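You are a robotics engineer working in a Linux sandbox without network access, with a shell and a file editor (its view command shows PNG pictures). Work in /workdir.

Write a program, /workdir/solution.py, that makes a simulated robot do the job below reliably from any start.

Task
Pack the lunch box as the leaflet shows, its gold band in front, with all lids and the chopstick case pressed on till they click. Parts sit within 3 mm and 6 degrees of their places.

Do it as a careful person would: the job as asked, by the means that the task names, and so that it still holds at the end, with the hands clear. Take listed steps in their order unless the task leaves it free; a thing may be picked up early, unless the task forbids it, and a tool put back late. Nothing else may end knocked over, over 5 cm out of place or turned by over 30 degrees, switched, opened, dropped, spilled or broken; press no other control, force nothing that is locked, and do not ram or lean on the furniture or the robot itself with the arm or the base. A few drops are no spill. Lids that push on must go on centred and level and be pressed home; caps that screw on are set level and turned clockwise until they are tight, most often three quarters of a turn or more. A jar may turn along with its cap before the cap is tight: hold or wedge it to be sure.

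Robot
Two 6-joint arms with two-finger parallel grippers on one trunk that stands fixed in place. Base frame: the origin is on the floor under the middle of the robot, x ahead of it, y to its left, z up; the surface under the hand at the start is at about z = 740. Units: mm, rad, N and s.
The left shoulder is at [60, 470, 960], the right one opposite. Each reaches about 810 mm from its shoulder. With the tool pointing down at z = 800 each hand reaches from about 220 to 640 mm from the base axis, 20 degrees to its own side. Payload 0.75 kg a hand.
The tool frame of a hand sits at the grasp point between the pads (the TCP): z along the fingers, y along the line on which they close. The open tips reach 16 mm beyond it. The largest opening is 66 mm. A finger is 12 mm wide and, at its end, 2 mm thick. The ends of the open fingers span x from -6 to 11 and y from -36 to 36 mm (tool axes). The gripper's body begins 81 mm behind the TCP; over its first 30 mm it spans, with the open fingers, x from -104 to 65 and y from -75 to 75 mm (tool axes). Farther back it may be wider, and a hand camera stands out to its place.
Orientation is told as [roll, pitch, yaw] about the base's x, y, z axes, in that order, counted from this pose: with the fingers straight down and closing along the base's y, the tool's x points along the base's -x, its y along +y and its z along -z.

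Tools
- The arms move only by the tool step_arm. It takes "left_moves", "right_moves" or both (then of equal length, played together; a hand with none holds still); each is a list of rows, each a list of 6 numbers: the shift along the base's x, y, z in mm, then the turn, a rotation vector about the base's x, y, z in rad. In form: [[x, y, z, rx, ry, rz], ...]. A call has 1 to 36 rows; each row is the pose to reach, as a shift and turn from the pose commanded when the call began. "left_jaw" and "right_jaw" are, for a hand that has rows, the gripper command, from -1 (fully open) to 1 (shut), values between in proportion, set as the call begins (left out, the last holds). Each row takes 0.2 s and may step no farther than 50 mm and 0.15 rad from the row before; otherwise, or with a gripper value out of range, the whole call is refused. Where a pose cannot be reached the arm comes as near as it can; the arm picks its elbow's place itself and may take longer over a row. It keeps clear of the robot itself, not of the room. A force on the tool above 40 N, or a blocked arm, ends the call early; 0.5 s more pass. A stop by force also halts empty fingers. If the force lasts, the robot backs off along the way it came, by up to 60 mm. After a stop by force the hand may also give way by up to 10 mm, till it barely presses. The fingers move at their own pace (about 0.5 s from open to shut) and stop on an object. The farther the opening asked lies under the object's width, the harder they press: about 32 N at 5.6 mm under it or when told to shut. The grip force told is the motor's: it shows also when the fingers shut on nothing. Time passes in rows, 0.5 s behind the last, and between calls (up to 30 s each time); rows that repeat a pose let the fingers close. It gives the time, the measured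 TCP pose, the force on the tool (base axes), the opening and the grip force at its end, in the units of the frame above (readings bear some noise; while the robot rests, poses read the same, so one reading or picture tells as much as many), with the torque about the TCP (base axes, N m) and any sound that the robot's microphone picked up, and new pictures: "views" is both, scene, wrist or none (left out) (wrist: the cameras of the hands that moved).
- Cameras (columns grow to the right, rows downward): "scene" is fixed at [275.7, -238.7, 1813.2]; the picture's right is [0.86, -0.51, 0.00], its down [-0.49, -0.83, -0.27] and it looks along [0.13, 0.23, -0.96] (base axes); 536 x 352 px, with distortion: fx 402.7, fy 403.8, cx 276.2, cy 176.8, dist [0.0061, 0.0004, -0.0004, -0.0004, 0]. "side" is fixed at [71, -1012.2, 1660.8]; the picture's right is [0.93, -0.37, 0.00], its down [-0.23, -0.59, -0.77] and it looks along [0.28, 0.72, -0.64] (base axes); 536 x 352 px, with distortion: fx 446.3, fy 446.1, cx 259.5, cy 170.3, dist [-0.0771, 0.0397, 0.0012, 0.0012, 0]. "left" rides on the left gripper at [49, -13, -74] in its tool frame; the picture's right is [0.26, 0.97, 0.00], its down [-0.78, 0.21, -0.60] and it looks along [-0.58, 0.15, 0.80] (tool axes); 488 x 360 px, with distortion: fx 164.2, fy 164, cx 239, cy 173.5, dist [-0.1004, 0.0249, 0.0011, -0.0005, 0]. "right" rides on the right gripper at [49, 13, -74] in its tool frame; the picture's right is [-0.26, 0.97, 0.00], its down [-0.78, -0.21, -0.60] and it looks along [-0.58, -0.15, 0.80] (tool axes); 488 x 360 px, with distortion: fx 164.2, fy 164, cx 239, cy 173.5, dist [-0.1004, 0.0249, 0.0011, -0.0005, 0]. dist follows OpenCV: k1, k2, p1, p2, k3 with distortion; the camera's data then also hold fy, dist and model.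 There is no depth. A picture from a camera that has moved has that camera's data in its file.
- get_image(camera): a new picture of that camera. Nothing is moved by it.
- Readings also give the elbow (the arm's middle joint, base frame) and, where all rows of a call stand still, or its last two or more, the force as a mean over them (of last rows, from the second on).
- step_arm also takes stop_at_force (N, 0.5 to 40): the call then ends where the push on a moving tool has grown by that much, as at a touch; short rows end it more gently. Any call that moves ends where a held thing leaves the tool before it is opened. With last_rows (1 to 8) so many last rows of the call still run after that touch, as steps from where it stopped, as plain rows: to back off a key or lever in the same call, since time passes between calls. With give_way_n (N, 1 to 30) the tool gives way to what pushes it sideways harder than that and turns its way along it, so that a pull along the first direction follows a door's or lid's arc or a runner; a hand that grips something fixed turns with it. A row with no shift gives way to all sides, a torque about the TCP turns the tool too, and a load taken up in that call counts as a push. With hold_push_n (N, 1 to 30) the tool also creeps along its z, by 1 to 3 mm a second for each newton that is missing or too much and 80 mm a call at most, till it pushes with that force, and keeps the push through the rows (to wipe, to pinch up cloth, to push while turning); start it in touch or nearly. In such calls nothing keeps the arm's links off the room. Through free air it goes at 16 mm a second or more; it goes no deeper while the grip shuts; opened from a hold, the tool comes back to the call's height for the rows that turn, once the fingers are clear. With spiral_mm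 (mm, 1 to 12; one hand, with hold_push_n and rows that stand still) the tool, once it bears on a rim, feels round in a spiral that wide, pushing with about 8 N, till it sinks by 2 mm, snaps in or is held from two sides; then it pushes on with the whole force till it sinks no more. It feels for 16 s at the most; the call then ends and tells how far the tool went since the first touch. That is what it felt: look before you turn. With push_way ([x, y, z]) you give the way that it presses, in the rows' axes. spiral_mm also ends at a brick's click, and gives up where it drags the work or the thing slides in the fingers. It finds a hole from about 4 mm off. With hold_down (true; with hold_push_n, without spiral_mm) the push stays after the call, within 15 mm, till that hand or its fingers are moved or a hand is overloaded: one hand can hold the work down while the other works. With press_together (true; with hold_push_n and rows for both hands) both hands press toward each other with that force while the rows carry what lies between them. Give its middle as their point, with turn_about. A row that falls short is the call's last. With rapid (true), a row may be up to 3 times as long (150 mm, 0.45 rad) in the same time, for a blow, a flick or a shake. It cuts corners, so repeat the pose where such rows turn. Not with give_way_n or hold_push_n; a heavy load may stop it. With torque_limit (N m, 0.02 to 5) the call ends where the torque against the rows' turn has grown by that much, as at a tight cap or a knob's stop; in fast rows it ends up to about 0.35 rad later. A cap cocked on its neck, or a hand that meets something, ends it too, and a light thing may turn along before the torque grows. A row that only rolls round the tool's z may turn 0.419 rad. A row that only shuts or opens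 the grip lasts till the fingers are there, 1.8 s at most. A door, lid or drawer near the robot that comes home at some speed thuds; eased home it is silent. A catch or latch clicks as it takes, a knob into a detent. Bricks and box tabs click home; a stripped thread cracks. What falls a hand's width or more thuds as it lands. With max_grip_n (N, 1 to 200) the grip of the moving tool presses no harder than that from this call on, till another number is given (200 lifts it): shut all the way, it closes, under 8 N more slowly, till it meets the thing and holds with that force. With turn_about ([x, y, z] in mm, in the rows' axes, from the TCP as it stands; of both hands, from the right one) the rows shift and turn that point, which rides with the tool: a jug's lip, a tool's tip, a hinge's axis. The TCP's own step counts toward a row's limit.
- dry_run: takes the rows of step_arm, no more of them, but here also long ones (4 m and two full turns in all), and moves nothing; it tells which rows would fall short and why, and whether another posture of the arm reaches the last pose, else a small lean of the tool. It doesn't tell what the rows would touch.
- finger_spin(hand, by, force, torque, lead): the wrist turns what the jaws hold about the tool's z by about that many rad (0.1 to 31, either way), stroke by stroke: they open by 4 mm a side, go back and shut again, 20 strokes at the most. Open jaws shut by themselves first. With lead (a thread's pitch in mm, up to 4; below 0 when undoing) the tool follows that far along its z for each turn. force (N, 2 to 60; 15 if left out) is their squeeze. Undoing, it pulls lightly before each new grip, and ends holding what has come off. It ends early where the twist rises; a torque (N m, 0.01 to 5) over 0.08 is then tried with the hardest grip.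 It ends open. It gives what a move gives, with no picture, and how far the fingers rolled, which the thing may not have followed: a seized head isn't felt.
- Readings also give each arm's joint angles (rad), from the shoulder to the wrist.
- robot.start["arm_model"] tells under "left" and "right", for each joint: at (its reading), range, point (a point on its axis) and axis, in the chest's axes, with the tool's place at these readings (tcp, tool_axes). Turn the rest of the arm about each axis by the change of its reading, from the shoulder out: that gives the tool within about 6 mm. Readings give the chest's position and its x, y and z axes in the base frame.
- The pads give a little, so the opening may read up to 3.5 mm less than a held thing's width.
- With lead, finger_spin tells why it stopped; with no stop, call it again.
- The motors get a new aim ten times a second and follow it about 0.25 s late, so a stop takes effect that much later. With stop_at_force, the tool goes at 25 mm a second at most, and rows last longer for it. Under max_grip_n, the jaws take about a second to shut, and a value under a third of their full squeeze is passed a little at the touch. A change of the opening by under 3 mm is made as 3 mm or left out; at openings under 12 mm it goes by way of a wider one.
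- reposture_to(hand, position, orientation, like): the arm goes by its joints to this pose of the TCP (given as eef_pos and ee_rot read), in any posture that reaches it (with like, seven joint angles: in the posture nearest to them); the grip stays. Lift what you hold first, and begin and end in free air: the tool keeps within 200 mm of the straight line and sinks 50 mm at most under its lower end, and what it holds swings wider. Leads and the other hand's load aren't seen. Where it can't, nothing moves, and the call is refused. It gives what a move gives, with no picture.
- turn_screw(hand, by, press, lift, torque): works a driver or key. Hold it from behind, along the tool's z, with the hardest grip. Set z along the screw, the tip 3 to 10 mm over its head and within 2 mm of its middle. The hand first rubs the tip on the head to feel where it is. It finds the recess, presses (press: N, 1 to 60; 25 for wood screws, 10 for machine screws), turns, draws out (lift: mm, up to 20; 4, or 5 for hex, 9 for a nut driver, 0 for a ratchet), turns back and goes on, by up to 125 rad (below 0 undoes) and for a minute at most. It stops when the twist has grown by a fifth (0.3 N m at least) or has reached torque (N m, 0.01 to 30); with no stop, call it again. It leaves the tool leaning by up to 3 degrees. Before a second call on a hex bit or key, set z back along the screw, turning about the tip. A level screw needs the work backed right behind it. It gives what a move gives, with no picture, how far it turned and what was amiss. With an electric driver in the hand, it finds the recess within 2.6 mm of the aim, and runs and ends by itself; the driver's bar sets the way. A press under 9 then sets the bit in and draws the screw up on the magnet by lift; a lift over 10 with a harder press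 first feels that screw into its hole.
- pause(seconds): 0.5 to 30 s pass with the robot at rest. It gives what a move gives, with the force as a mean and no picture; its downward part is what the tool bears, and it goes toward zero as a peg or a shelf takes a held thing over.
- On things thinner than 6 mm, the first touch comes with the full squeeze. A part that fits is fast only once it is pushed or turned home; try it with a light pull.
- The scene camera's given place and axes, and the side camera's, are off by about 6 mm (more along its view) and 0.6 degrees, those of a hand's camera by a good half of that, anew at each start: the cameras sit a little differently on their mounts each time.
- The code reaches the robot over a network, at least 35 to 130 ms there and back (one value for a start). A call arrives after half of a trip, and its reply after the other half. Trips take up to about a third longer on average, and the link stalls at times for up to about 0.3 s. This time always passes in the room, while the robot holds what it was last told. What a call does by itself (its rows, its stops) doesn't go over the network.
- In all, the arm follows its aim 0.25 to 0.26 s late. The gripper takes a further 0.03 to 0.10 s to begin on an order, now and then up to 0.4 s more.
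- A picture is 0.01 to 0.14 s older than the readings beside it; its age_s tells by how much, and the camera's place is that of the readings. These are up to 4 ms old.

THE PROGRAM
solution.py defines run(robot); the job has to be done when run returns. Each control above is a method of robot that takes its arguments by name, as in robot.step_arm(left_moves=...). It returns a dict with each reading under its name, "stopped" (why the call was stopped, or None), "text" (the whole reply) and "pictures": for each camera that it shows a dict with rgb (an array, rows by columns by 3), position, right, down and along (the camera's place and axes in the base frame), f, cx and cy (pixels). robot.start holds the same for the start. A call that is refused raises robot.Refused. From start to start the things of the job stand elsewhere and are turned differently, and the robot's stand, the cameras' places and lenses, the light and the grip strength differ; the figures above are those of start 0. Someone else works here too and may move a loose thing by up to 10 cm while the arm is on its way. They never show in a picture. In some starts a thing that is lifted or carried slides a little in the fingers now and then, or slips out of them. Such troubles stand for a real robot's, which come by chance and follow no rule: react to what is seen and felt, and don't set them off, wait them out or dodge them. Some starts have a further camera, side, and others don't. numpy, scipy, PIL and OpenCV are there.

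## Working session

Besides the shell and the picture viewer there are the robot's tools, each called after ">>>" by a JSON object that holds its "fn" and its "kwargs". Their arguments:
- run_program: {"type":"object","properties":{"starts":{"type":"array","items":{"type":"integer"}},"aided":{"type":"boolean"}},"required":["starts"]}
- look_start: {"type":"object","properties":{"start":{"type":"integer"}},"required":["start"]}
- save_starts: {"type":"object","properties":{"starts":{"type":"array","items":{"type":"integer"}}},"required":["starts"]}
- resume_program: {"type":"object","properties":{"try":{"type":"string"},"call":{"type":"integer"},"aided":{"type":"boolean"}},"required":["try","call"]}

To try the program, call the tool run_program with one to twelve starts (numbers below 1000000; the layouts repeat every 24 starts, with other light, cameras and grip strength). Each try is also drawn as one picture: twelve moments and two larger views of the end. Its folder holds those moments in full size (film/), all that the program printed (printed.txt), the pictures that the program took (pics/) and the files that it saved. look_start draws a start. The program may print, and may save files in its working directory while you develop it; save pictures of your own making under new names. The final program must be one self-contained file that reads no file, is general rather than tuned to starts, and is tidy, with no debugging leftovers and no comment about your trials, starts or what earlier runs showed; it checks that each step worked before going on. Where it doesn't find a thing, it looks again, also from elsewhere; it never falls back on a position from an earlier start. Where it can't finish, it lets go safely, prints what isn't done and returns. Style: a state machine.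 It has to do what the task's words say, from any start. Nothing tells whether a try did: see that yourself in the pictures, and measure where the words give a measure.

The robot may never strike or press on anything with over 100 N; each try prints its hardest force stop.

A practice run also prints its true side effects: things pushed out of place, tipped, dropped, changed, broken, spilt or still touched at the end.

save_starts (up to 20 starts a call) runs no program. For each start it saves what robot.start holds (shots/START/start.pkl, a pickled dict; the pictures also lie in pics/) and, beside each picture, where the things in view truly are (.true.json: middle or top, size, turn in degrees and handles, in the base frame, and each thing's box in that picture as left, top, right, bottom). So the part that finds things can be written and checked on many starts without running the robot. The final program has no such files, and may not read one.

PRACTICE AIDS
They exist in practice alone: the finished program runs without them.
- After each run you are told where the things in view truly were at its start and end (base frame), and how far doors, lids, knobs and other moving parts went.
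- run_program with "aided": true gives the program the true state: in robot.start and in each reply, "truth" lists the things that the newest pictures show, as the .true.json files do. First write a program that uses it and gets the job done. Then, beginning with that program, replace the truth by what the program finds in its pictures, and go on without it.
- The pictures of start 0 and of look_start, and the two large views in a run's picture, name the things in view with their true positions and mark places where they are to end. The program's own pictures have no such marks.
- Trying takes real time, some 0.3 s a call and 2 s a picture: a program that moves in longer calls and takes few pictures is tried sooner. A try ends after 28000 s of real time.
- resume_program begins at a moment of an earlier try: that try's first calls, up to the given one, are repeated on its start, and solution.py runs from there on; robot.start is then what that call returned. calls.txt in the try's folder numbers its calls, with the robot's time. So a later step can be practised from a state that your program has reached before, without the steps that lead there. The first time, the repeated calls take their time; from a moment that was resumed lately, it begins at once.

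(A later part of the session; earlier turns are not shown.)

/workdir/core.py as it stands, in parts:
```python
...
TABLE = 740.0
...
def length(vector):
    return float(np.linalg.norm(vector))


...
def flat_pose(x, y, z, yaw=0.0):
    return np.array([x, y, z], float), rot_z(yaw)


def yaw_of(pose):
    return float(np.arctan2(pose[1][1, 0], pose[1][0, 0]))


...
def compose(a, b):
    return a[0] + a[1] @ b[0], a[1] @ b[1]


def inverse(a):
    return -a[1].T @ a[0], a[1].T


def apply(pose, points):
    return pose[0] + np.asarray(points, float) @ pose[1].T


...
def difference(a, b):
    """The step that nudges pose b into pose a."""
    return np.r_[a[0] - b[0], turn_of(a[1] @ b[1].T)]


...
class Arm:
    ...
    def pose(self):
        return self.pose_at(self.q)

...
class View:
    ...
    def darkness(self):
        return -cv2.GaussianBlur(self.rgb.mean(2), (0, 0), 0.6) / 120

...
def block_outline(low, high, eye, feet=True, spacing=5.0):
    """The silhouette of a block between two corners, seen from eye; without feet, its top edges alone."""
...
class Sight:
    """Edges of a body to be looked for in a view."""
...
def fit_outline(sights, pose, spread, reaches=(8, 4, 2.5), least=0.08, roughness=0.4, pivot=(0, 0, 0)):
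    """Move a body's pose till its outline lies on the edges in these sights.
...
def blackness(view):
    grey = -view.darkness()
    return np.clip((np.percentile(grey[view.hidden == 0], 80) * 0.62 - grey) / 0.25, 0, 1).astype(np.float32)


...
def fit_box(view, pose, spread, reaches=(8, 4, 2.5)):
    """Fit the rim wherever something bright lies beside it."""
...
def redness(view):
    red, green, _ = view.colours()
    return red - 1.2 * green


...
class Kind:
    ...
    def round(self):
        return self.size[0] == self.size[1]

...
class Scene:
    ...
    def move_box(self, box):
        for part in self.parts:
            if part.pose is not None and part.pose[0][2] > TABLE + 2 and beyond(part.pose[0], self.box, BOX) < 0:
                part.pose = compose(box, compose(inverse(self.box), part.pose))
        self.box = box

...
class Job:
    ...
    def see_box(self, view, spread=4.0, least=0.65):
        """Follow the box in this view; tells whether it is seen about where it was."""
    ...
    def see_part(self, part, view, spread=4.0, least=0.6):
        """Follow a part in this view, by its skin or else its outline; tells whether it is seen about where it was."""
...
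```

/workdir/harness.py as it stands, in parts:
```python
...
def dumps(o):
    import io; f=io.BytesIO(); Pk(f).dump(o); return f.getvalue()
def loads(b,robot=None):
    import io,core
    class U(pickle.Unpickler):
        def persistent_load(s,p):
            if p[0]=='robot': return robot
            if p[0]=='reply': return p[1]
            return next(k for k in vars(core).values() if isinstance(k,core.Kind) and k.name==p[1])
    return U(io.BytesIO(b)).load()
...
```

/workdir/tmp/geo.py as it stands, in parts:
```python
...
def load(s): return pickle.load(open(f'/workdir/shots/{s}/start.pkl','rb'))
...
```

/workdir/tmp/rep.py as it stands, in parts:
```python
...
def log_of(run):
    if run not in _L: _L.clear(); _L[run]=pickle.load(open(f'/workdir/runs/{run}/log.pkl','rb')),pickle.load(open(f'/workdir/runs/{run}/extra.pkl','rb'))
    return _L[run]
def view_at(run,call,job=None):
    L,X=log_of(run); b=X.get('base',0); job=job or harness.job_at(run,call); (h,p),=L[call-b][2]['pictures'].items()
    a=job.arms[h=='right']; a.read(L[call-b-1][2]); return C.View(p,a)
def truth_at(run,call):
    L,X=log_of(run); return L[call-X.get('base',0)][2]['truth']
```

```bash
cd /workdir/tmp; python placed.py 021_start12 022_start7 023_start17 024_start5 024_start18 024_start6; python - <<'P'
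from rep import *
L,X=log_of('024_start6')
print(L[-1][2]['truth'][:3])
P
df -h /workdir | tail -1; du -sh /workdir/runs
```

```text
305 left long  divider [ 2.4 -0.2  0. ] 0.1 False 0: 1.0,0.0 y0
371 left short  divider [4.8 0.1 0. ] 0.1 False 0: 1.0,1.0 y90
427 right short  divider [ 0.4 -0.4  0. ] 0.4 False 0: 1.0,0.0 y90
460 left croquette  [-1.5 -2.2  0. ] 0.3 False -30: -1.2,-2.8 y0
502 right croquette  [ 0.1 -0.6  0. ] 0.1 False -30: -0.2,-1.8 y0
535 left croquette  [-0.2  0.5  0. ] 0.7 False -30: -0.2,0.2 y-1 | -82: -0.3,0.3 y0
606 right chicken  bite [-1.5 -0.3  0. ] 0.0 False 82: -2.2,0.1 y-1
670 right chicken  bite [-0.8 -0.6  0. ] 0.4 False 82: -3.2,0.1 y-1 | 30: -2.2,-0.8 y0
702 left rice  roll [-0.4  2.   0. ] 0.1 False -30: -0.8,1.7 y-1
732 right rice  roll [-1.2  0.3  0. ] 0.0 False -30: -0.5,0.2 y-1
761 left rice  roll [-0.9  0.8  0. ] 0.0 False -30: -0.5,0.2 y-1 | -82: -1.5,1.3 y-1
793 right kimchi  cup [-1.   0.3  0. ] 0.0 False 30: -0.5,0.2 y39
824 right kimchi  cup [-1.4  0.   0. ] 0.0 False 82: -1.5,-0.8 y-113 | 30: -0.5,0.2 y39
891 right cup  lid [-1.8 -1.2  0. ] 0.0 True 30: -2.5,-0.8 y46
920 right cup  lid [-1.4  0.1  0. ] 0.0 True 30: -1.5,0.2 y46
988 right cup  lid [-2.4  0.4  0. ] 0.0 True 30: -2.5,0.2 y46 | 82: -3.5,0.2 y106
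1016 right cup  lid [-0.7 -1.   0. ] 0.0 True 30: -2.5,0.2 y46 | 82: -1.5,-1.8 y106
1075 right box  lid [ 1.7 -0.4  0. ] 0.1 True 0: 0.0,0.0 y0
1146 right chopstick  case [-0.6  2.4  0. ] 0.7 True 0: 0.0,0.0 y-1
347 left long  divider [0.2 0.1 0. ] 179.9 False None 0: 1.0,0.1 y-1
396 left short  divider [ 0.1 -0.1  0. ] 179.8 False None 0: 0.0,0.0 y90
437 left croquette  [-1.7 -0.7  0. ] 0.5 False is 1.8 mm and 0 degrees off its place -30: 0.0,-1.2 y0
453 left croquette  [-1.  -1.2  0. ] 1.3 False None -30: -0.8,-2.3 y0
490 left croquette  [-0.8 -1.1  0. ] 0.7 False None -30: 0.0,-1.2 y0 | -82: -0.2,-1.6 y0
532 left chicken  bite [ 3.1 -0.4  0. ] 2.5 False is 3.1 mm and 2 degrees off its place 82: 4.5,1.0 y-3
552 right chicken  bite [1.  0.3 0. ] 6.4 False is 1.0 mm and 6 degrees off its place 82: 0.5,0.6 y-7
586 right chicken  bite [-0.1  0.5  0. ] 0.8 False None 82: -0.6,1.4 y1
627 left chicken  bite [0.4 0.2 0. ] 1.2 False None 82: 0.2,-1.0 y0 | 30: 2.0,-0.3 y-1
660 left rice  roll [0.3 0.4 0. ] 0.3 False None -30: 0.0,0.4 y-2
701 left rice  roll [ 0.7 -0.3  0. ] 0.5 False None -82: -0.1,-0.0 y-1 | -30: 0.0,0.4 y-2
738 right kimchi  cup [ 0.5 -0.1  0. ] 6.7 False None 30: 0.3,-0.2 y125
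769 right kimchi  cup [ 0.1 -0.3  0. ] 5.7 False None 30: 0.3,-0.2 y125 | 82: 0.6,-0.8 y-112
841 right cup  lid [-1.8  0.4  0. ] 0.6 True is 1.8 mm and 0 degrees off its place 30: -2.8,0.5 y-2
864 left cup  lid [-0.3 -0.8  0. ] 174.0 True None 30: -1.7,-0.4 y-1
1098 right cup  lid [ 0.7 -0.4  0. ] 179.8 True None 82: 0.5,0.2 y13 | 30: -0.7,-0.3 y-1
1155 right box  lid [-0.1 -0.9  0. ] 179.9 True None 0: 0.0,0.0 y0
1211 right chopstick  case [0.5 0.9 0. ] 0.2 True None 0: 0.0,0.0 y0
302 left long  divider [-0.3  0.1  0. ] 179.8 False None 0: -1.0,0.0 y0
406 left short  divider [0.  1.9 0. ] 179.9 False None 0: -1.0,-1.0 y90
442 left croquette  [-0.5 -0.9  0. ] 0.1 False None -30: 0.5,-1.2 y-1
485 left croquette  [ 0.8 -1.1  0. ] 0.6 False None -30: 0.5,-1.2 y-1 | -82: 2.5,-1.2 y0
520 left chicken  bite [ 3.6 -0.5  0. ] 1.8 False is 3.6 mm and 2 degrees off its place 82: 4.5,1.7 y-2
543 right chicken  bite [ 2.2 -0.9  0. ] 6.6 False is 2.4 mm and 7 degrees off its place 82: 2.5,-0.3 y-7
577 right chicken  bite [ 1.1 -1.3  0. ] 0.2 False None 82: 1.5,-1.3 y0
622 left chicken  bite [-0.  -0.7  0. ] 0.9 False None 82: 1.5,-1.3 y-1 | 30: 0.5,-0.2 y-1
660 left rice  roll [-0.2  1.3  0. ] 0.1 False None -30: -0.5,0.2 y-1
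692 left rice  roll [0.5 0.9 0. ] 0.2 False None -82: -0.5,0.3 y-1 | -30: -0.5,0.2 y0
732 right kimchi  cup [-1.3 -0.4  0. ] 0.9 False None 30: -1.5,-0.8 y-41
766 right kimchi  cup [-1.7  0.1  0. ] 0.3 False is 1.7 mm and 0 degrees off its place 30: -1.5,-0.8 y-41 | 82: 0.5,-0.8 y-62
788 right kimchi  cup [-0.8  0.9  0. ] 0.6 False None 30: -1.5,-0.8 y-41 | 82: 0.5,0.2 y-62
862 right cup  lid [-2.   0.7  0. ] 0.5 True is 2.2 mm and 0 degrees off its place 30: -2.5,0.2 y84
884 left cup  lid [-0.8  0.2  0. ] 179.9 True None 30: -1.5,0.2 y83
955 right cup  lid [-0.4  0.9  0. ] 0.1 True None 30: -1.5,0.2 y83 | 82: 0.5,0.2 y108
1013 right box  lid [-1.  -0.5  0. ] 179.7 True None 0: 0.0,0.0 y0
1089 right chopstick  case [-1.1  0.2  0. ] 0.2 True None 0: 0.0,0.0 y0
289 left long  divider [1.  0.3 0. ] 180.0 False None 0: 0.0,0.0 y0
348 left short  divider [2.7 0.7 0. ] 179.9 False None 0: 0.0,1.0 y90
386 left croquette  [-0.4 -1.6  0. ] 0.8 False is 1.6 mm and 1 degrees off its place -30: 0.5,-1.2 y0
410 right croquette  [ 1.5 -0.2  0. ] 1.3 False None -30: 1.5,-0.2 y-1
455 left croquette  [-0.3 -1.2  0. ] 0.1 False None -30: 1.8,0.3 y-1 | -82: -0.2,-1.7 y1
530 right chicken  bite [-0.1 -0.2  0. ] 2.1 False None 82: 0.8,0.2 y-1
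600 right chicken  bite [ 2.4 -1.4  0. ] 0.7 False is 2.7 mm and 1 degrees off its place 82: 0.8,0.2 y-1 | 30: 1.8,-0.7 y0
627 right chicken  bite [ 0.4 -0.2  0. ] 2.5 False None 82: 0.8,0.2 y-1 | 30: -0.2,0.3 y-3
665 left rice  roll [0.2 0.4 0. ] 0.6 False None -30: -0.8,-0.3 y0
705 left rice  roll [0.3 1.  0. ] 1.1 False None -82: 0.2,-0.2 y1 | -30: -0.8,-0.3 y0
740 right kimchi  cup [-0.   0.2  0. ] 0.9 False None 30: 1.2,-0.2 y-63
775 right kimchi  cup [-0.2  0.1  0. ] 1.3 False None 30: 1.2,-0.2 y-63 | 82: 0.3,-0.3 y-135
843 right cup  lid [-0.8  0.3  0. ] 0.4 True None 30: 0.2,-0.2 y102
913 right cup  lid [0.1 0.  0. ] 0.2 True None 30: 0.2,-0.2 y102 | 82: 0.3,-0.3 y103
974 right box  lid [0.5 0.5 0. ] 180.0 True None 0: 0.0,0.0 y-180
1028 right chopstick  case [1.2 0.6 0. ] 0.4 True None 0: 0.0,0.0 y0
291 left long  divider [3.3 0.5 0. ] 179.6 False None 0: 1.0,0.2 y0
344 left short  divider [-0.7  0.8  0. ] 179.7 False None 0: 0.2,-1.0 y90
410 right croquette  [ 1.8 -1.5  0. ] 10.8 False is 2.4 mm and 11 degrees off its place -30: 3.5,-2.0 y11
454 right croquette  [ 0.4 -0.3  0. ] 0.2 False None -30: 1.2,-0.4 y-1
533 right croquette  [2.5 0.4 0. ] 0.8 False is 2.5 mm and 1 degrees off its place -82: 4.1,-0.4 y-1 | -30: 1.4,-1.4 y0
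557 right croquette  [0.2 0.1 0. ] 0.9 False None -82: 1.2,-1.0 y-1 | -30: 1.4,-1.4 y0
630 right chicken  bite [-0.4 -1.4  0. ] 0.3 False None 82: 2.3,-1.5 y-1
693 right chicken  bite [-4.  -1.1  0. ] 0.8 False is 4.1 mm and 1 degrees off its place 30: 0.1,-0.6 y-6 | 82: 2.3,-1.5 y-1
713 right chicken  bite [-0.2 -0.8  0. ] 0.4 False None 30: 3.1,-0.1 y-5 | 82: 2.3,-1.5 y-1
751 left rice  roll [-1.1  2.   0. ] 0.2 False is 2.2 mm and 0 degrees off its place -30: -2.5,2.2 y-1
774 right rice  roll [ 0.  -0.9  0. ] 1.4 False None -30: 1.0,-0.1 y1
812 left rice  roll [-0.7  0.7  0. ] 0.0 False None -30: 2.0,0.0 y1 | -82: -2.3,1.5 y-1
844 right kimchi  cup [-1.2 -0.4  0. ] 3.5 False None 30: -0.9,0.1 y-50
882 right kimchi  cup [-0.  -0.1  0. ] 3.4 False None 30: -0.9,0.1 y-50 | 82: 2.0,0.4 y-30
945 right cup  lid [-1.9 -0.2  0. ] 0.3 True is 2.0 mm and 0 degrees off its place 30: -1.1,1.1 y-121
967 right cup  lid [ 0.1 -0.4  0. ] 4.1 True None 30: 0.1,0.3 y-121
1008 right cup  lid [-0.6  0.   0. ] 0.2 True None 30: 0.1,0.3 y-121 | 82: 1.8,1.4 y70
1059 right box  lid [-1.6 -0.5  0. ] 179.7 True None 0: 0.0,0.0 y0
1117 right chopstick  case [-0.5  0.8  0. ] 0.2 True None 0: 0.0,0.0 y0
304 left long  divider [ 3.1 -0.2  0. ] 180.0 False None 0: -0.0,-1.0 y0
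373 left short  divider [-0.8 -0.7  0. ] 179.8 False None 0: -0.0,-1.0 y90
413 left croquette  [ 0.6 -1.6  0. ] 0.8 False is 1.7 mm and 1 degrees off its place -30: 0.5,-1.2 y-1
435 right croquette  [-0.3 -0.7  0. ] 0.3 False None -30: -0.5,-0.2 y-1
474 left croquette  [ 0.3 -1.2  0. ] 0.1 False None -30: -0.2,-0.8 y0 | -82: 0.8,-1.7 y1
548 right chicken  bite [-0.1  0.7  0. ] 0.8 False None 82: 0.5,0.7 y1
614 right chicken  bite [ 2.8 -1.5  0. ] 0.1 False is 3.2 mm and 0 degrees off its place 82: 0.5,0.7 y1 | 30: 2.5,-0.2 y-1
633 right chicken  bite [-0.  -1.2  0. ] 5.4 False is 1.2 mm and 5 degrees off its place 82: -0.5,0.7 y1 | 30: 0.5,-1.2 y-5
667 right chicken  bite [ 1.7 -1.4  0. ] 0.4 False is 2.2 mm and 0 degrees off its place 82: -0.5,0.7 y1 | 30: 2.5,-1.2 y1
689 right chicken  bite [-0.  -0.6  0. ] 4.3 False None 82: -0.5,0.7 y1 | 30: 0.5,-0.2 y-4
730 left rice  roll [-0.3  1.1  0. ] 0.2 False None -30: -0.5,1.2 y1
762 left rice  roll [0.2 0.8 0. ] 0.2 False None -30: -0.5,1.2 y1 | -82: 0.5,1.3 y0
797 right kimchi  cup [0.  0.4 0. ] 0.0 False None 30: 0.5,0.2 y-2
835 right kimchi  cup [-2.1  0.8  0. ] 0.2 False is 2.2 mm and 0 degrees off its place 30: -0.5,0.2 y-3 | 82: -2.5,0.2 y-54
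857 right kimchi  cup [-0.2  0.5  0. ] 0.8 False None 30: 1.2,0.8 y-2 | 82: 0.2,0.7 y-53
920 right cup  lid [-1.3  0.7  0. ] 0.9 True None 30: -0.8,0.8 y46
989 right cup  lid [-1.1  0.5  0. ] 0.0 True None 30: -0.8,0.8 y46 | 82: -0.8,0.7 y64
1049 right box  lid [0.6 0.5 0. ] 179.8 True None 0: 0.0,0.0 y0
1101 right chopstick  case [-0.7  0.6  0. ] 179.7 True None 0: 0.0,0.0 y-180
[{'name': 'lunch box', 'centre': [372.0, -64.0, 767.0], 'size': [228.0, 173.0, 54.0], 'yaw': -91.0, 'tilt': 0, 'foot_top_z': [740.0, 794.0]}, {'name': 'long divider', 'centre': [373.0, -64.0, 767.0], 'size': [218.0, 4.0, 46.0], 'yaw': -91.0, 'tilt': 0, 'foot_top_z': [744.0, 790.0]}, {'name': 'short divider', 'centre': [373.0, -65.0, 767.0], 'size': [163.0, 4.0, 46.0], 'yaw': -1.0, 'tilt': 0, 'foot_top_z': [744.0, 790.0]}]
/dev/vda        252G  3.3G   78G   4% /
1.7G	/workdir/runs
```

```bash
cd /workdir/tmp; cat > ins.py <<'P'
"collect inspect views: (run, call, job, view, truth offset)"
from rep import *
import re,copy
KEY={'croquette':'small croq','chicken bite':'chicken','rice roll':'rice','kimchi cup':'kimchi cup','cup lid':'cup lid'}
def collect(run):
    L,X=log_of(run); out=[]
    for c,n,b in X['states']:
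        if n!='inspect': continue
        job=harness.loads(b); p=job.part
        if not p.kind.round or not job.plan.final: continue
        v=view_at(run,c+2,job); T=truth_at(run,c+2)
        bx=[t for t in T if t['name']=='lunch box']
        if not bx: continue
        B=C.flat_pose(*bx[0]['centre'][:2],740,np.radians(bx[0]['yaw']))
        pl=(p.base.place if p.base else p.place)[0]
        q=[(C.apply(C.inverse(B),t['centre'])[:2]-pl[:2],(t['yaw']-bx[0]['yaw']+180)%360-180) for t in T if t['name'].startswith(KEY[p.kind.name])]
        if not q: continue
        d,y=min(q,key=lambda a:C.length(a[0]))
        if C.length(d)>10: continue
        out.append((run,c+2,harness.dumps((job,v)),d,y,B))
    return out
if __name__=='__main__':
    D=[]
    for r in '022_start7 023_start17 024_start5 024_start18 024_start6'.split(): D+=collect(r)
    pickle.dump(D,open('ins.pkl','wb')); print(len(D))
P
python ins.py; cat > ins2.py <<'P'
from rep import *
D=pickle.load(open('ins.pkl','rb'))
for run,c,b,d,y,B in D:
    job,v=harness.loads(b); sc=job.scene; p=job.part
    f0=C.fit_box(v,sc.box,[2,2,.4,.002,.002,2/150])
    f1=C.fit_box(v,sc.box,[2,2,2,.008,.008,2/150])
    eye=C.apply(C.inverse(sc.box),v.camera[0])
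    cov=np.linalg.inv(f1.information+np.diag(1/np.square([2,2,2,.008,.008,2/150])))
    print(run[4:],c,v.arm.side[0],p.kind.name[:7],'eye',eye.round(),'n',f0.count,'d0',C.difference(f0.pose,B)*[1,1,1,1e3,1e3,1e3],'d1',C.difference(f1.pose,B)*[1,1,1,1e3,1e3,1e3],'sd',np.sqrt(np.diag(cov))[:3])
P
python ins2.py | cut -c1-200
```

```text
70
start7 437 l croquet eye [-75.  31. 163.] n 64 d0 [ 6.7 -4.2 -0.8  1.4  0.7 -5. ] d1 [ 6.8 -4.4 -0.9  1.7  1.6 -4.7] sd [0.3 0.4 0.5]
start7 453 l croquet eye [-75.  30. 164.] n 64 d0 [ 6.4 -3.1  0.1  0.1  0.4 -7.6] d1 [ 6.3 -3.1  0.2  0.2  2.2 -7.7] sd [0.2 0.3 0.3]
start7 490 l croquet eye [-127.   31.  161.] n 65 d0 [  5.8  -2.7  -0.1  -0.5   0.  -13.3] d1 [  5.7  -2.4  -0.1  -1.    0.6 -13.5] sd [0.1 1.7 0.4]
start7 532 l chicken eye [ 20.  30. 151.] n 38 d0 [ 8.  -3.6  0.   0.   0.2 -4.2] d1 [ 7.7 -3.1  0.5 -0.9  0.6 -4.2] sd [0.7 1.4 1.3]
start7 552 r chicken eye [124.  25. 165.] n 59 d0 [ 7.  -0.6  0.  -0.   0.2 -2.5] d1 [ 6.8 -0.8  0.3 -0.8  1.6 -2.7] sd [0.7 1.7 1. ]
start7 586 r chicken eye [124.  32. 167.] n 65 d0 [ 7.  -0.3  0.  -0.1  0.6 -1. ] d1 [ 7.  -0.3  0.  -0.3  2.6 -1.2] sd [0.6 1.7 1. ]
start7 627 l chicken eye [-21.  29. 158.] n 46 d0 [  7.2  -3.5   0.1  -0.1   0.2 -16.9] d1 [  7.2  -3.5  -0.   -0.7   1.6 -17.5] sd [0.2 0.7 0.4]
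start7 660 l rice ro eye [-75. -53. 162.] n 83 d0 [  5.8  -4.    0.1   0.6  -0.4 -19.9] d1 [  5.8  -4.    0.1   0.8  -0.6 -19.8] sd [0.1 0.1 0.1]
start7 701 l rice ro eye [-127.  -54.  162.] n 81 d0 [  5.8  -3.3  -0.1  -0.    0.2 -17.9] d1 [  5.8  -3.3  -0.1  -0.1   0.3 -18.1] sd [0.1 0.8 0.2]
start7 738 r kimchi  eye [ 82. -50. 164.] n 75 d0 [  7.3  -0.2  -0.1  -0.5   0.1 -14. ] d1 [  7.3   0.1  -0.1  -1.7   0.  -13.8] sd [0.1 0.8 0.2]
start7 769 r kimchi  eye [134. -51. 163.] n 42 d0 [  6.8  -0.7  -0.1   0.6  -0.1 -19.6] d1 [  6.7  -0.9  -0.1   1.4  -0.7 -19.5] sd [0.3 1.1 0.3]
start7 841 r cup lid eye [ 71. -56. 170.] n 80 d0 [  7.2   0.5  -0.   -0.6  -0.2 -14.6] d1 [  7.2   0.5   0.   -1.4  -0.2 -14.9] sd [0.2 0.1 0.2]
start7 864 l cup lid eye [ -7. -57. 166.] n 48 d0 [  7.5  -3.9   0.2   0.2   0.2 -15. ] d1 [  7.5  -3.8   0.3   0.8   2.2 -15.3] sd [0.3 0.4 0.3]
start7 1098 r cup lid eye [ 69. -34. 177.] n 43 d0 [ 6.9 -0.1 -0.1  0.6  0.2 -5.1] d1 [ 6.9 -0.  -0.1  1.7  1.2 -4.9] sd [0.1 0.3 0.3]
start17 442 l croquet eye [-78.  26. 171.] n 62 d0 [-2.1 -0.3  0.3  0.5  0.7 -6.1] d1 [-2.2 -0.3  0.5  1.7  2.9 -5.5] sd [0.1 0.2 0.2]
start17 485 l croquet eye [-131.   27.  170.] n 65 d0 [ -2.5  -0.2   0.    0.2   0.7 -10.4] d1 [ -2.6  -0.1   0.3   1.4   3.1 -10.1] sd [0.5 1.8 1. ]
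start17 520 l chicken eye [ 15.  27. 159.] n 38 d0 [-0.5  0.5  0.   0.1  0.4 -5.3] d1 [-0.7  0.8  0.4  0.3  2.2 -6.1] sd [0.8 1.3 1.4]
start17 543 r chicken eye [132.  31. 170.] n 53 d0 [-1.8  0.3  0.  -0.1  0.1 -1.9] d1 [-1.8  0.3  0.  -0.5  0.5 -2. ] sd [0.5 1.8 1. ]
start17 577 r chicken eye [130.  29. 171.] n 52 d0 [-2.   0.6  0.   0.   0.3 -1.9] d1 [-2.   0.4  0.   0.7  0.9 -1.4] sd [0.2 1.5 0.4]
start17 622 l chicken eye [-24.  26. 167.] n 49 d0 [-1.2  0.3  0.2  0.1  0.5 -7.6] d1 [-1.3  0.1  0.3  1.8  2.6 -6.6] sd [0.2 0.6 0.4]
start17 660 l rice ro eye [-80. -58. 172.] n 83 d0 [-2.6  0.2  0.   1.2  0.1 -7.2] d1 [-2.7  0.2  0.1  2.5  1.1 -6.9] sd [0.2 0.1 0.2]
start17 692 l rice ro eye [-131.  -57.  172.] n 78 d0 [-3.   0.1  0.2  1.4  0.5 -8.7] d1 [-3.1 -0.1  0.3  3.6  1.9 -7.2] sd [0.2 0.8 0.3]
start17 732 r kimchi  eye [ 80. -56. 171.] n 92 d0 [-2.4  0.5 -0.1 -3.6 -1.9 -6.9] d1 [-2.5  0.5 -0.1 -6.2 -2.1 -7.9] sd [0.2 0.1 0.2]
start17 766 r kimchi  eye [131. -53. 170.] n 50 d0 [-2.  -0.7  0.3 -0.7 -0.3 -9.8] d1 [ -2.   -0.9   0.5  -1.1  -1.1 -12. ] sd [0.2 1.5 0.4]
start17 788 r kimchi  eye [129. -53. 171.] n 53 d0 [-1.9 -0.5  0.1 -0.3 -0.2 -7.1] d1 [-2.  -0.8  0.2  0.8 -1.4 -9.1] sd [0.2 1.4 0.4]
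start17 862 r cup lid eye [ 79. -55. 170.] n 87 d0 [-2.4  0.6 -0.3 -3.  -1.  -7.6] d1 [-2.5  0.6 -0.3 -5.6 -1.3 -8.4] sd [0.2 0.1 0.2]
start17 884 l cup lid eye [-21. -58. 171.] n 52 d0 [ -1.6   0.3   0.2   0.2   0.1 -11. ] d1 [-1.9  0.5  0.4  2.6  0.6 -9.1] sd [0.6 0.5 0.4]
start17 955 r cup lid eye [129. -54. 170.] n 55 d0 [-1.9  0.1  0.3 -0.7 -0.2 -7.2] d1 [-1.9 -0.3  0.5 -0.6 -0.1 -9.3] sd [0.2 1.5 0.4]
start5 386 l croquet eye [-91.  32. 160.] n 64 d0 [ -0.   -5.   -0.1   0.5   0.7 -12. ] d1 [  0.2  -6.4  -0.7   2.5   3.4 -11.1] sd [0.5 1.8 1. ]
start5 410 r croquet eye [ 12.  28. 164.] n 35 d0 [ -0.7  -2.    0.    0.1  -0.3 -10.7] d1 [ -0.6  -2.6  -0.2   2.1  -6.9 -10.3] sd [0.7 1.5 1.3]
start5 455 l croquet eye [-129.   32.  170.] n 67 d0 [-0.3 -4.9 -0.   0.3  0.4 -3.2] d1 [-0.3 -5.3 -0.1  2.1  1.5 -2.1] sd [0.5 1.8 1. ]
start5 530 r chicken eye [124.  32. 165.] n 63 d0 [-1.8 -3.8 -0.  -0.2  0.6 -2.6] d1 [-1.8 -3.5 -0.1 -0.7  2.8 -2.5] sd [0.5 1.8 1. ]
start5 600 r chicken eye [ 76.  30. 165.] n 63 d0 [-1.3 -2.1 -0.3 -0.7  1.2 -2.8] d1 [-1.4 -2.1 -0.3 -0.9  5.4 -3. ] sd [0.2 0.4 0.4]
start5 627 r chicken eye [ 74.  30. 164.] n 61 d0 [-1.  -2.6  0.  -0.1  0.3 -2.5] d1 [-1.  -2.6  0.1 -0.6  2.2 -2.6] sd [0.6 1.7 1.1]
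start5 665 l rice ro eye [-79. -51. 170.] n 66 d0 [-0.4 -4.1  0.4 -1.9  0.4 -2.6] d1 [  0.8  -3.9  -0.3 -14.5  10.9 -19.9] sd [0.3 0.1 0.2]
start5 705 l rice ro eye [-128.  -51.  171.] n 60 d0 [-0.4 -4.7 -0.1  0.2 -0.1 -1.4] d1 [-0.4 -5.  -0.1  1.1 -0.9 -0.5] sd [0.6 0.8 0.5]
start5 740 r kimchi  eye [ 75. -54. 164.] n 85 d0 [-1.9 -2.8  0.4 -0.5  0.4 -0.9] d1 [-2.1 -2.7  0.6 -2.5  3.  -2.2] sd [0.2 0.1 0.2]
start5 775 r kimchi  eye [116. -54. 168.] n 69 d0 [-2.3 -2.8  0.4 -1.1  0.7 -3.9] d1 [-2.4 -2.9  0.7 -2.9  3.7 -5.2] sd [0.2 0.8 0.3]
start5 843 r cup lid eye [ 74. -53. 165.] n 76 d0 [-2.  -2.7  0.2  0.1  0.2 -2.6] d1 [-2.  -2.7  0.3 -0.5  1.9 -2.9] sd [0.2 0.1 0.2]
start5 913 r cup lid eye [124. -55. 164.] n 77 d0 [-2.2 -2.5  0.3 -1.   1.  -3.1] d1 [-2.3 -2.8  0.5 -2.2  4.7 -3.5] sd [0.1 0.8 0.2]
start18 410 r croquet eye [ 15.  39. 172.] n 35 d0 [ 4.1  2.3 -0.1 -0.2  0.2 -1.6] d1 [ 4.6  3.1 -0.8 -1.3  0.5 -1.6] sd [0.8 1.3 1.3]
start18 454 r croquet eye [ 11.  29. 172.] n 35 d0 [ 4.2  2.8 -0.3 -0.4 -0.1 -0.2] d1 [ 4.4  3.  -0.5 -0.4  0.2 -0.4] sd [0.3 0.5 0.5]
start18 533 r croquet eye [-38.  30. 173.] n 22 d0 [ 3.2  2.5 -0.  -0.   0.   6.5] d1 [ 3.3  2.6 -0.2 -0.4  0.6  6.9] sd [0.9 1.  1.6]
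start18 557 r croquet eye [-40.  31. 172.] n 22 d0 [ 3.5  2.3 -0.  -0.   0.   6.8] d1 [ 3.5  2.4 -0.   0.1  0.4  5.4] sd [0.9 1.  1.6]
start18 630 r chicken eye [125.  33. 171.] n 59 d0 [  5.6   2.3  -0.1  -0.2   0.2 -12. ] d1 [  5.9   2.9  -0.4  -1.3   0.4 -12.8] sd [0.8 1.7 1. ]
start18 693 r chicken eye [ 69.  32. 173.] n 49 d0 [  5.1   2.3  -0.   -0.    0.1 -11.4] d1 [  5.1   2.5  -0.1  -0.2   1.5 -11.4] sd [0.8 1.5 1.1]
start18 713 r chicken eye [ 69.  29. 174.] n 52 d0 [  5.    2.5  -0.3  -0.3   0.6 -11.2] d1 [  5.    2.4  -0.3   0.1   2.9 -11.2] sd [0.2 0.4 0.4]
start18 751 l rice ro eye [-103.  -52.  160.] n 68 d0 [  5.4   3.4   0.4   1.9  -1.1 -11.2] d1 [  5.3   3.5   0.5   3.8  -0.6 -10.1] sd [0.2 0.1 0.2]
start18 774 r rice ro eye [ 10. -54. 173.] n 43 d0 [ 4.5  1.9 -0.5 -1.1  0.8 -5.8] d1 [ 4.5  2.2 -0.5 -4.5  2.1 -5.4] sd [0.6 0.7 0.5]
start18 812 l rice ro eye [-145.  -52.  166.] n 49 d0 [ 5.4  4.1 -0.   0.2  0.2 -8. ] d1 [ 5.4  3.9 -0.   1.2  0.6 -7.3] sd [0.4 1.3 0.3]
start18 844 r kimchi  eye [ 65. -55. 176.] n 81 d0 [ 5.5  1.9 -0.6 -5.1 -1.7 -4.8] d1 [  5.2   2.1  -0.5 -10.9  -1.6  -7.7] sd [0.2 0.1 0.2]
start18 882 r kimchi  eye [115. -56. 176.] n 65 d0 [ 5.7  0.6 -0.3 -1.8  0.7 -3.5] d1 [ 5.5  1.3 -0.2 -7.2  0.7 -7.5] sd [0.3 0.7 0.3]
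start18 945 r cup lid eye [ 70. -54. 172.] n 76 d0 [ 5.6  1.7 -0.6 -3.7 -0.7 -4.7] d1 [ 5.3  2.  -0.5 -9.6 -1.3 -8.7] sd [0.2 0.1 0.2]
start18 967 r cup lid eye [ 62. -57. 176.] n 83 d0 [ 5.4  1.9 -0.6 -5.1 -2.1 -6.3] d1 [  5.1   2.1  -0.5 -11.   -2.7  -9.2] sd [0.2 0.1 0.2]
start18 1008 r cup lid eye [124. -56. 172.] n 62 d0 [ 6.   1.1 -0.3 -1.   0.4 -3. ] d1 [ 6.   1.6 -0.2 -4.5 -0.4 -5.3] sd [0.3 0.8 0.3]
start6 413 l croquet eye [  1.  51. 185.] n 38 d0 [-2.9 -1.9  0.   0.   0.1 -6.8] d1 [-3.1 -2.3  0.5  0.3  0.8 -6.9] sd [0.4 1.3 1.5]
start6 435 r croquet eye [ 12.  26. 169.] n 38 d0 [ -2.1  -1.2   0.3   0.3   0.4 -10.6] d1 [ -2.1  -1.1   0.3   0.4   2.3 -10.6] sd [0.2 0.5 0.4]
start6 474 l croquet eye [-130.   35.  174.] n 72 d0 [-2.6 -3.4  0.   0.1  0.2  7.4] d1 [-2.6 -3.5 -0.   0.   1.   7.4] sd [0.2 1.5 0.3]
start6 548 r chicken eye [123.  30. 168.] n 54 d0 [ -2.   -0.8   0.1   0.    0.4 -10.5] d1 [ -2.2  -1.4   0.5  -0.6   2.6 -11. ] sd [0.5 1.8 1. ]
start6 614 r chicken eye [ 76.  30. 169.] n 52 d0 [-1.9 -0.4 -0.2 -0.8  0.5 -8. ] d1 [ -2.   -0.2   0.1  -5.4   3.4 -10.1] sd [0.2 0.3 0.2]
start6 633 r chicken eye [ 74.  26. 168.] n 53 d0 [-2.5 -1.7  0.2 -0.2  0.4 -5.8] d1 [-2.6 -1.7  0.3 -1.3  2.2 -6.5] sd [0.2 0.4 0.3]
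start6 667 r chicken eye [ 76.  29. 169.] n 56 d0 [-2.6 -1.7  0.2 -0.6  0.5 -4.8] d1 [-2.6 -1.8  0.2 -0.2  3.3 -4.6] sd [0.2 0.3 0.2]
start6 689 r chicken eye [ 74.  27. 168.] n 56 d0 [-2.6 -1.7  0.6 -0.4  0.6 -5. ] d1 [-2.6 -1.8  0.6  0.3  4.1 -4.7] sd [0.1 0.3 0.1]
start6 730 l rice ro eye [-83. -47. 176.] n 87 d0 [-2.8 -2.3 -0.2  1.6 -0.9 -2.1] d1 [-2.8 -2.3 -0.2  2.4 -1.5 -1.7] sd [0.2 0.1 0.2]
start6 762 l rice ro eye [-131.  -49.  174.] n 72 d0 [-2.4 -2.6  0.2  0.3 -0.4 -2.3] d1 [-2.4 -2.6  0.3  0.8 -0.8 -1.6] sd [0.1 0.9 0.3]
start6 797 r kimchi  eye [ 74. -56. 168.] n 87 d0 [-2.7 -1.8  0.4 -0.1  0.4 -3.9] d1 [-2.8 -1.8  0.6 -1.5  2.5 -4.6] sd [0.2 0.1 0.2]
start6 835 r kimchi  eye [125. -58. 169.] n 69 d0 [-2.3 -0.9  0.2 -0.2  0.5 -8.4] d1 [-2.4 -1.3  0.5 -0.4  4.8 -8.5] sd [0.1 0.8 0.3]
start6 857 r kimchi  eye [123. -57. 169.] n 71 d0 [-3.1 -1.7  0.1 -0.9  0.8  1.3] d1 [-3.2 -1.8  0.2 -2.1  4.1  1.2] sd [0.1 0.8 0.3]
start6 920 r cup lid eye [ 74. -56. 168.] n 87 d0 [-3.2 -1.9  0.4 -0.5  0.5  4.4] d1 [-3.3 -1.8  0.6 -2.9  3.8  3.1] sd [0.2 0.1 0.2]
start6 989 r cup lid eye [123. -57. 169.] n 71 d0 [-2.9 -1.7  0.3 -0.5  0.3  3.4] d1 [-3.  -2.   0.4 -1.   2.2  3. ] sd [0.1 0.9 0.3]
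```

```bash
cd /workdir/tmp; cat > ins3.py <<'P'
from rep import *
from core import *
import core
D=pickle.load(open('ins.pkl','rb'))
def div_outline(eye):
    o=[block_outline((-100,-2,4),(100,2,50),eye,feet=False),block_outline((-2,-73,4),(2,73,50),eye,feet=False)]
    o=np.vstack(o); keep=(abs(o[:,0,:2]).max(1)>10)&(abs(o[:,0,0])<99)&(abs(o[:,0,1])<72)
    return o[keep]
def meas(job,v,mode):
    sc=job.scene; p=job.part
    if mode=='A': job.see_box(v,2.0); f=None
    else:
        black=blackness(v); hidden=np.maximum(v.hidden,cv2.erode(black,np.ones((7,7)))>0)
        S=[Sight(v,v.darkness(),box_outline,hidden)]
        if 'D' in mode: S.append(Sight(v,redness(v),div_outline))
        f=fit_outline(S,sc.box,[2,2,1.5,.006,.006,2/150],(8,4,2.5),roughness=.3)
        box=flat_pose(*f.pose[0][:2],TABLE,yaw_of(f.pose))
        v.camera=compose(compose(box,inverse(f.pose)),v.camera); sc.move_box(box)
    ok=job.see_part(p,v,least=.5)
    off=compose(inverse(compose(sc.box,(p.base or p).place)),p.pose)
    return off[0][:2],np.degrees(yaw_of(off)),ok,f
if __name__=='__main__':
  R={}
  for run,c,b,d,y,B in D:
    o=[]
    for mode in ('A','B','D'):
        job,v=harness.loads(b); m,yw,ok,f=meas(job,v,mode); o.append(m-d)
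        R.setdefault(mode,[]).append((run,job.part.kind.name,(job.part.base or job.part).place[0][:2],m-d))
    print(run[4:],c,v.arm.side[0],job.part.kind.name[:7],*o,f.count,round(f.support,2),difference(f.pose,B)[2:5]*[1,1e3,1e3])
  for mode,rows in R.items():
    res={}
    for run in {r[0] for r in rows}:
        q=[r for r in rows if r[0]==run]; good=[r for r in q if 'chick' not in r[1]]
        J=lambda r: np.array([[1,0,-r[2][1]/100],[0,1,r[2][0]/100]])
        x=np.linalg.lstsq(np.vstack([J(r) for r in good]+[np.eye(3)*.7]),np.concatenate([r[3] for r in good]+[np.zeros(3)]),rcond=None)[0]
        print(mode,run,x)
        for r in q: res.setdefault(r[1],[]).append(r[3]-J(r)@x)
    for k,e in res.items(): e=np.array(e); print(mode,k,len(e),'mean',e.mean(0),'rms',np.sqrt((e**2).mean(0)),'max',abs(e).max(0))
P
python ins3.py
```

```text
start7 437 l croquet [-1.7  0.5] [-1.6  0.4] [-0.2  1.3] 105 0.93 [ 0.7  3.6 -3.1]
start7 453 l croquet [-0.2  1.1] [-0.2  1.1] [-0.6  0.8] 105 0.91 [-0.4 -2.   5.6]
start7 490 l croquet [-0.6  0.4] [-0.3  0.5] [-0.5  1. ] 104 0.94 [ 0.9  3.1 -3.8]
start7 532 l chicken [-1.4 -1.4] [-1.2 -1.3] [-1.6 -1.6] 52 0.93 [-0.4 -1.1  2.1]
start7 552 r chicken [ 0.5 -0.2] [ 0.3 -0.2] [ 1.2 -0.7] 95 0.9 [-0.5  3.3  1.2]
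start7 586 r chicken [ 0.5 -0.9] [ 0.5 -0.9] [ 0.9 -1.3] 106 0.9 [-0.5  3.4  2.2]
start7 627 l chicken [-1.6  0.4] [-1.6  0.4] [-1.9  0.1] 85 0.9 [-0.6 -3.   3.4]
start7 660 l rice ro [0.2 0. ] [0.2 0. ] [ 0.2 -0.3] 128 0.93 [0.2 1.3 5.4]
start7 701 l rice ro [ 0.8 -0.3] [ 0.8 -0.3] [ 0.6 -0.5] 123 0.86 [0.3 1.5 6.1]
start7 738 r kimchi  [0.1 0.2] [0.4 0.2] [-0.3 -0.2] 117 0.9 [ 0.5  0.3 10.3]
start7 769 r kimchi  [-0.5  0.5] [-0.9  0.4] [-0.4 -0.7] 86 0.84 [-0.3  4.4  5.9]
start7 841 r cup lid [0.5 0.1] [0.6 0.2] [ 0.3 -0.7] 114 0.88 [-0.1  2.5  4.9]
start7 864 l cup lid [ 1.3 -0.3] [ 1.3 -0.4] [ 1.1 -1.3] 96 0.9 [-0.4 -1.8  3.7]
start7 1098 r cup lid [ 0.2 -0.7] [ 0.2 -0.7] [-0. -1.] 66 0.89 [-0.2  2.9  2.4]
start17 442 l croquet [-1.   0.4] [-1.2  0.4] [-0.9  0. ] 106 0.93 [ 0.3 -2.5  7.9]
start17 485 l croquet [-1.7  0.2] [-1.6  0.2] [-2.  -0.1] 103 0.98 [-0.2 -0.9  2.9]
start17 520 l chicken [-0.9 -2.2] [-0.8 -2.1] [-1.1 -2.5] 54 0.95 [-0.4 -0.1  3.6]
start17 543 r chicken [-0.3 -0.6] [-0.2 -0.6] [ 1.9 -1. ] 92 0.89 [-0.6 -2.7  0.2]
start17 577 r chicken [-0.4 -0. ] [-0.6 -0. ] [ 1.3 -0.4] 95 0.9 [-0.4 -3.   2.1]
start17 622 l chicken [-0.5 -0.4] [-0.6 -0.4] [-0.7 -0.7] 85 0.93 [-0.4 -4.   3.4]
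start17 660 l rice ro [0.3 1. ] [0.2 1.1] [0.4 0.9] 128 0.91 [-0.1 -0.2 -1.1]
start17 692 l rice ro [1.  0.6] [0.4 0.7] [0.7 0.7] 132 0.96 [0.5 3.  2.6]
start17 732 r kimchi  [0.2 0.4] [0.4 0.6] [0.6 0.6] 137 0.95 [ 0.1 -6.5 -0.6]
start17 766 r kimchi  [-2.2  0.8] [-2.1  1. ] [-0.2  1.1] 98 0.82 [ 0.2 -6.3  1.2]
start17 788 r kimchi  [-1.3  0.7] [-1.4  0.9] [0.3 1.2] 94 0.77 [ 0.2 -5.8  0.5]
start17 862 r cup lid [0.5 0.5] [0.5 0.7] [0.7 0.6] 132 0.94 [-0.2 -5.7  0.4]
start17 884 l cup lid [ 0.7 -0.1] [ 0.6 -0. ] [0.5 0.1] 100 0.92 [ 0.3  1.5 -2.1]
start17 955 r cup lid [-0.9  0.7] [-0.7  0.8] [1.  0.9] 91 0.75 [ 0.3 -6.5  1.3]
start5 386 l croquet [-0.9 -0.3] [-1.9 -0.5] [-1.6 -0.6] 110 0.95 [-0.8 -1.3  2.1]
start5 410 r croquet [0.  0.1] [-0.4  0.1] [-1.  0.] 75 0.9 [-0.1  4.6 -0.4]
start5 455 l croquet [-0.1  0.4] [-0.4  0.5] [-1.4  0.2] 109 0.97 [-0.4  2.2  0.7]
start5 530 r chicken [-0.9 -0.4] [-0.6 -0.5] [-0.4 -1. ] 107 0.92 [-0.7  3.7  3.5]
start5 600 r chicken [ 0.6 -0.7] [ 0.5 -0.7] [-0.8 -0.9] 105 0.94 [-0.4  7.   7. ]
start5 627 r chicken [ 0.7 -0.5] [ 0.7 -0.5] [-0.2 -0.8] 105 0.95 [-0.4  7.5  4.2]
start5 665 l rice ro [1.  0.7] [ 2.4 -1.1] [0.3 0.5] 103 0.76 [ 0.9  1.2 10.2]
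start5 705 l rice ro [0.1 1.1] [-0.1  1.2] [-1.5  0.2] 105 0.9 [-0.7  1.1  1.2]
start5 740 r kimchi  [-1.3  0.4] [-0.9  0.4] [-1.3 -0.4] 111 0.83 [0.5 1.6 7.1]
start5 775 r kimchi  [-0.4  0.4] [-0.2  0.5] [-1.2 -0.6] 105 0.8 [ 1.   1.1 13. ]
start5 843 r cup lid [-1.   0.6] [-0.9  0.5] [-0.9 -0.2] 105 0.8 [0.5 2.3 9.2]
start5 913 r cup lid [-0.2  0.3] [-0.1  0.2] [-1.1 -0.3] 123 0.91 [ 1.1 -0.5 12.3]
start18 410 r croquet [-1.7  0.5] [-1.3  0.3] [-0.8  0.4] 77 0.92 [-0.2 -9.1  1.4]
start18 454 r croquet [-0.8  0.2] [-0.7  0.1] [-0.2  0.4] 69 0.87 [  0.5 -12.8  -2.5]
start18 533 r croquet [-1.6  0.8] [-1.6  0.7] [-1.8  1. ] 35 0.95 [ 0.7 -2.1 -0. ]
start18 557 r croquet [-1.   1.1] [-1.   1.1] [-1.3  1.5] 33 0.92 [ 1.1 -1.2 -0.5]
start18 630 r chicken [-2.7  0.1] [-2.2  0.1] [-0.9  0.4] 98 0.82 [ 0.1 -6.4 -2.8]
start18 693 r chicken [-4.1 -0.5] [-4.  -0.5] [-2.4 -0.6] 93 0.89 [-0.6 -3.9  0.5]
start18 713 r chicken [-3.3 -0.8] [-3.4 -0.8] [-1.9 -0.8] 97 0.9 [-0.6 -5.5  2.5]
start18 751 l rice ro [ 1.4 -0.3] [ 0.9 -0.2] [0.8 0.1] 116 0.98 [ 0.5  3.2 -4.5]
start18 774 r rice ro [-1.  -0.7] [-0.9 -0.8] [ 0.2 -0.2] 87 0.9 [ -0.8 -10.   -8.2]
start18 812 l rice ro [ 1.6 -0.9] [ 1.3 -0.8] [-0.5 -0.2] 99 0.93 [-0.   5.5 -2.2]
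start18 844 r kimchi  [-0.3 -0.5] [ 0.1 -0.1] [0.4 0.1] 127 0.89 [ -0.4 -12.1  -2. ]
start18 882 r kimchi  [-2.1 -0.5] [-1.1  0. ] [0.2 0.4] 123 0.89 [ -0.3 -10.5  -0.3]
start18 945 r cup lid [-0.8 -1.3] [-0.4 -0.8] [-0.1 -0.5] 121 0.89 [ -0.4 -11.2  -3.4]
start18 967 r cup lid [ 0.1 -0.7] [ 0.5 -0.2] [0.7 0.1] 134 0.91 [ -0.4 -12.   -3.6]
start18 1008 r cup lid [-2.4 -1.4] [-1.8 -1.1] [-0.3 -0.3] 112 0.85 [-0.2 -9.  -1.5]
start6 413 l croquet [ 0.1 -0.4] [-0.1 -0.3] [-0.2 -0.2] 118 0.98 [0.4 2.9 2.8]
start6 435 r croquet [ 0.2 -0.4] [ 0.3 -0.5] [-0.  -0.1] 77 0.94 [ 0.7 -1.2 -8.5]
start6 474 l croquet [-0.5  0.4] [-0.6  0.4] [-1.7  0.1] 116 0.97 [-0.2  2.1  3.5]
start6 548 r chicken [-0.6 -0.1] [-1.  0.] [-1.5 -0.5] 97 0.92 [-0.1  5.4  4. ]
start6 614 r chicken [ 0.3 -1.2] [ 0.6 -1.1] [-1.8 -0.8] 94 0.9 [1.  2.7 1.6]
start6 633 r chicken [-0.5  0. ] [-0.4 -0. ] [-1.2 -0.2] 95 0.92 [0.3 3.9 5.3]
start6 667 r chicken [-0.8 -0.2] [-0.7 -0.3] [-1.4 -0.6] 98 0.93 [-0.2  4.8  6.7]
start6 689 r chicken [-0.5 -0.4] [-0.4 -0.5] [-0.9 -0.9] 97 0.89 [ 0.4  4.7 11. ]
start6 730 l rice ro [ 0.2 -0.1] [ 0.2 -0. ] [-0.2 -0.1] 134 0.94 [0.1 4.6 3.8]
start6 762 l rice ro [-0.3 -0.4] [-0.4 -0.4] [-1.  -0.4] 121 0.93 [0.6 3.4 4.6]
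start6 797 r kimchi  [-0.5  0.2] [-0.3  0.2] [-0.6 -0.3] 130 0.92 [0.4 2.8 2.1]
start6 835 r kimchi  [0.4 0.5] [0.4 0.4] [-0.7  0.3] 121 0.88 [0.8 1.5 8. ]
start6 857 r kimchi  [-0.5 -0.2] [-0.4 -0.3] [-1.5 -0.7] 120 0.88 [0.6 0.7 9.1]
start6 920 r cup lid [-0.5 -0.1] [-0.1 -0.1] [-0.5 -0.6] 127 0.91 [0.4 1.4 4.2]
start6 989 r cup lid [-0.4 -0.2] [-0.4 -0.2] [-1.1 -0.6] 120 0.88 [0.9 0.1 7.8]
A 023_start17 [-0.5  0.5  0.3]
A 024_start18 [-0.7 -0.3 -0.2]
A 024_start5 [-0.3  0.4 -0.1]
A 022_start7 [-0.   0.1  0.3]
A 024_start6 [-0.2 -0.1  0. ]
A croquette 15 mean [-0.4  0.3] rms [0.7 0.6] max [1.6 1.3]
A chicken bite 19 mean [-0.5 -0.7] rms [1.3 1.1] max [3.5 2.9]
A rice roll 11 mean [0.8 0. ] rms [1.2 0.4] max [2.4 0.7]
A kimchi cup 12 mean [-0.4  0. ] rms [0.8 0.2] max [1.9 0.5]
A cup lid 13 mean [ 0.1 -0.3] rms [0.8 0.5] max [1.6 1. ]
B 023_start17 [-0.6  0.5  0.4]
B 024_start18 [-0.5 -0.1  0. ]
B 024_start5 [-0.3  0.2  0.3]
B 022_start7 [0.  0.1 0.2]
B 024_start6 [-0.1 -0.1  0. ]
B croquette 15 mean [-0.5  0.3] rms [0.7 0.6] max [1.6 1.3]
B chicken bite 19 mean [-0.4 -0.8] rms [1.3 1.1] max [3.5 3. ]
B rice roll 11 mean [ 0.7 -0.1] rms [1.1 0.7] max [2.5 1.3]
B kimchi cup 12 mean [-0.3  0.1] rms [0.8 0.2] max [1.7 0.5]
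B cup lid 13 mean [ 0.2 -0.3] rms [0.7 0.5] max [1.3 1. ]
D 023_start17 [-0.1  0.5  0.8]
D 024_start18 [-0.2  0.2  0.1]
D 024_start5 [-1.  -0.1 -0.1]
D 022_start7 [ 0.1 -0.2 -0.4]
D 024_start6 [-0.7 -0.2 -0.2]
D croquette 15 mean [-0.5  0.4] rms [0.8 0.7] max [1.6 1.3]
D chicken bite 19 mean [-0.3 -0.9] rms [1.3 1.2] max [2.3 3.6]
D rice roll 11 mean [0.3 0. ] rms [0.6 0.5] max [1.4 0.8]
D kimchi cup 12 mean [-0.  -0.1] rms [0.4 0.3] max [0.7 0.7]
D cup lid 13 mean [ 0.3 -0.4] rms [0.5 0.5] max [1.2 1. ]
```

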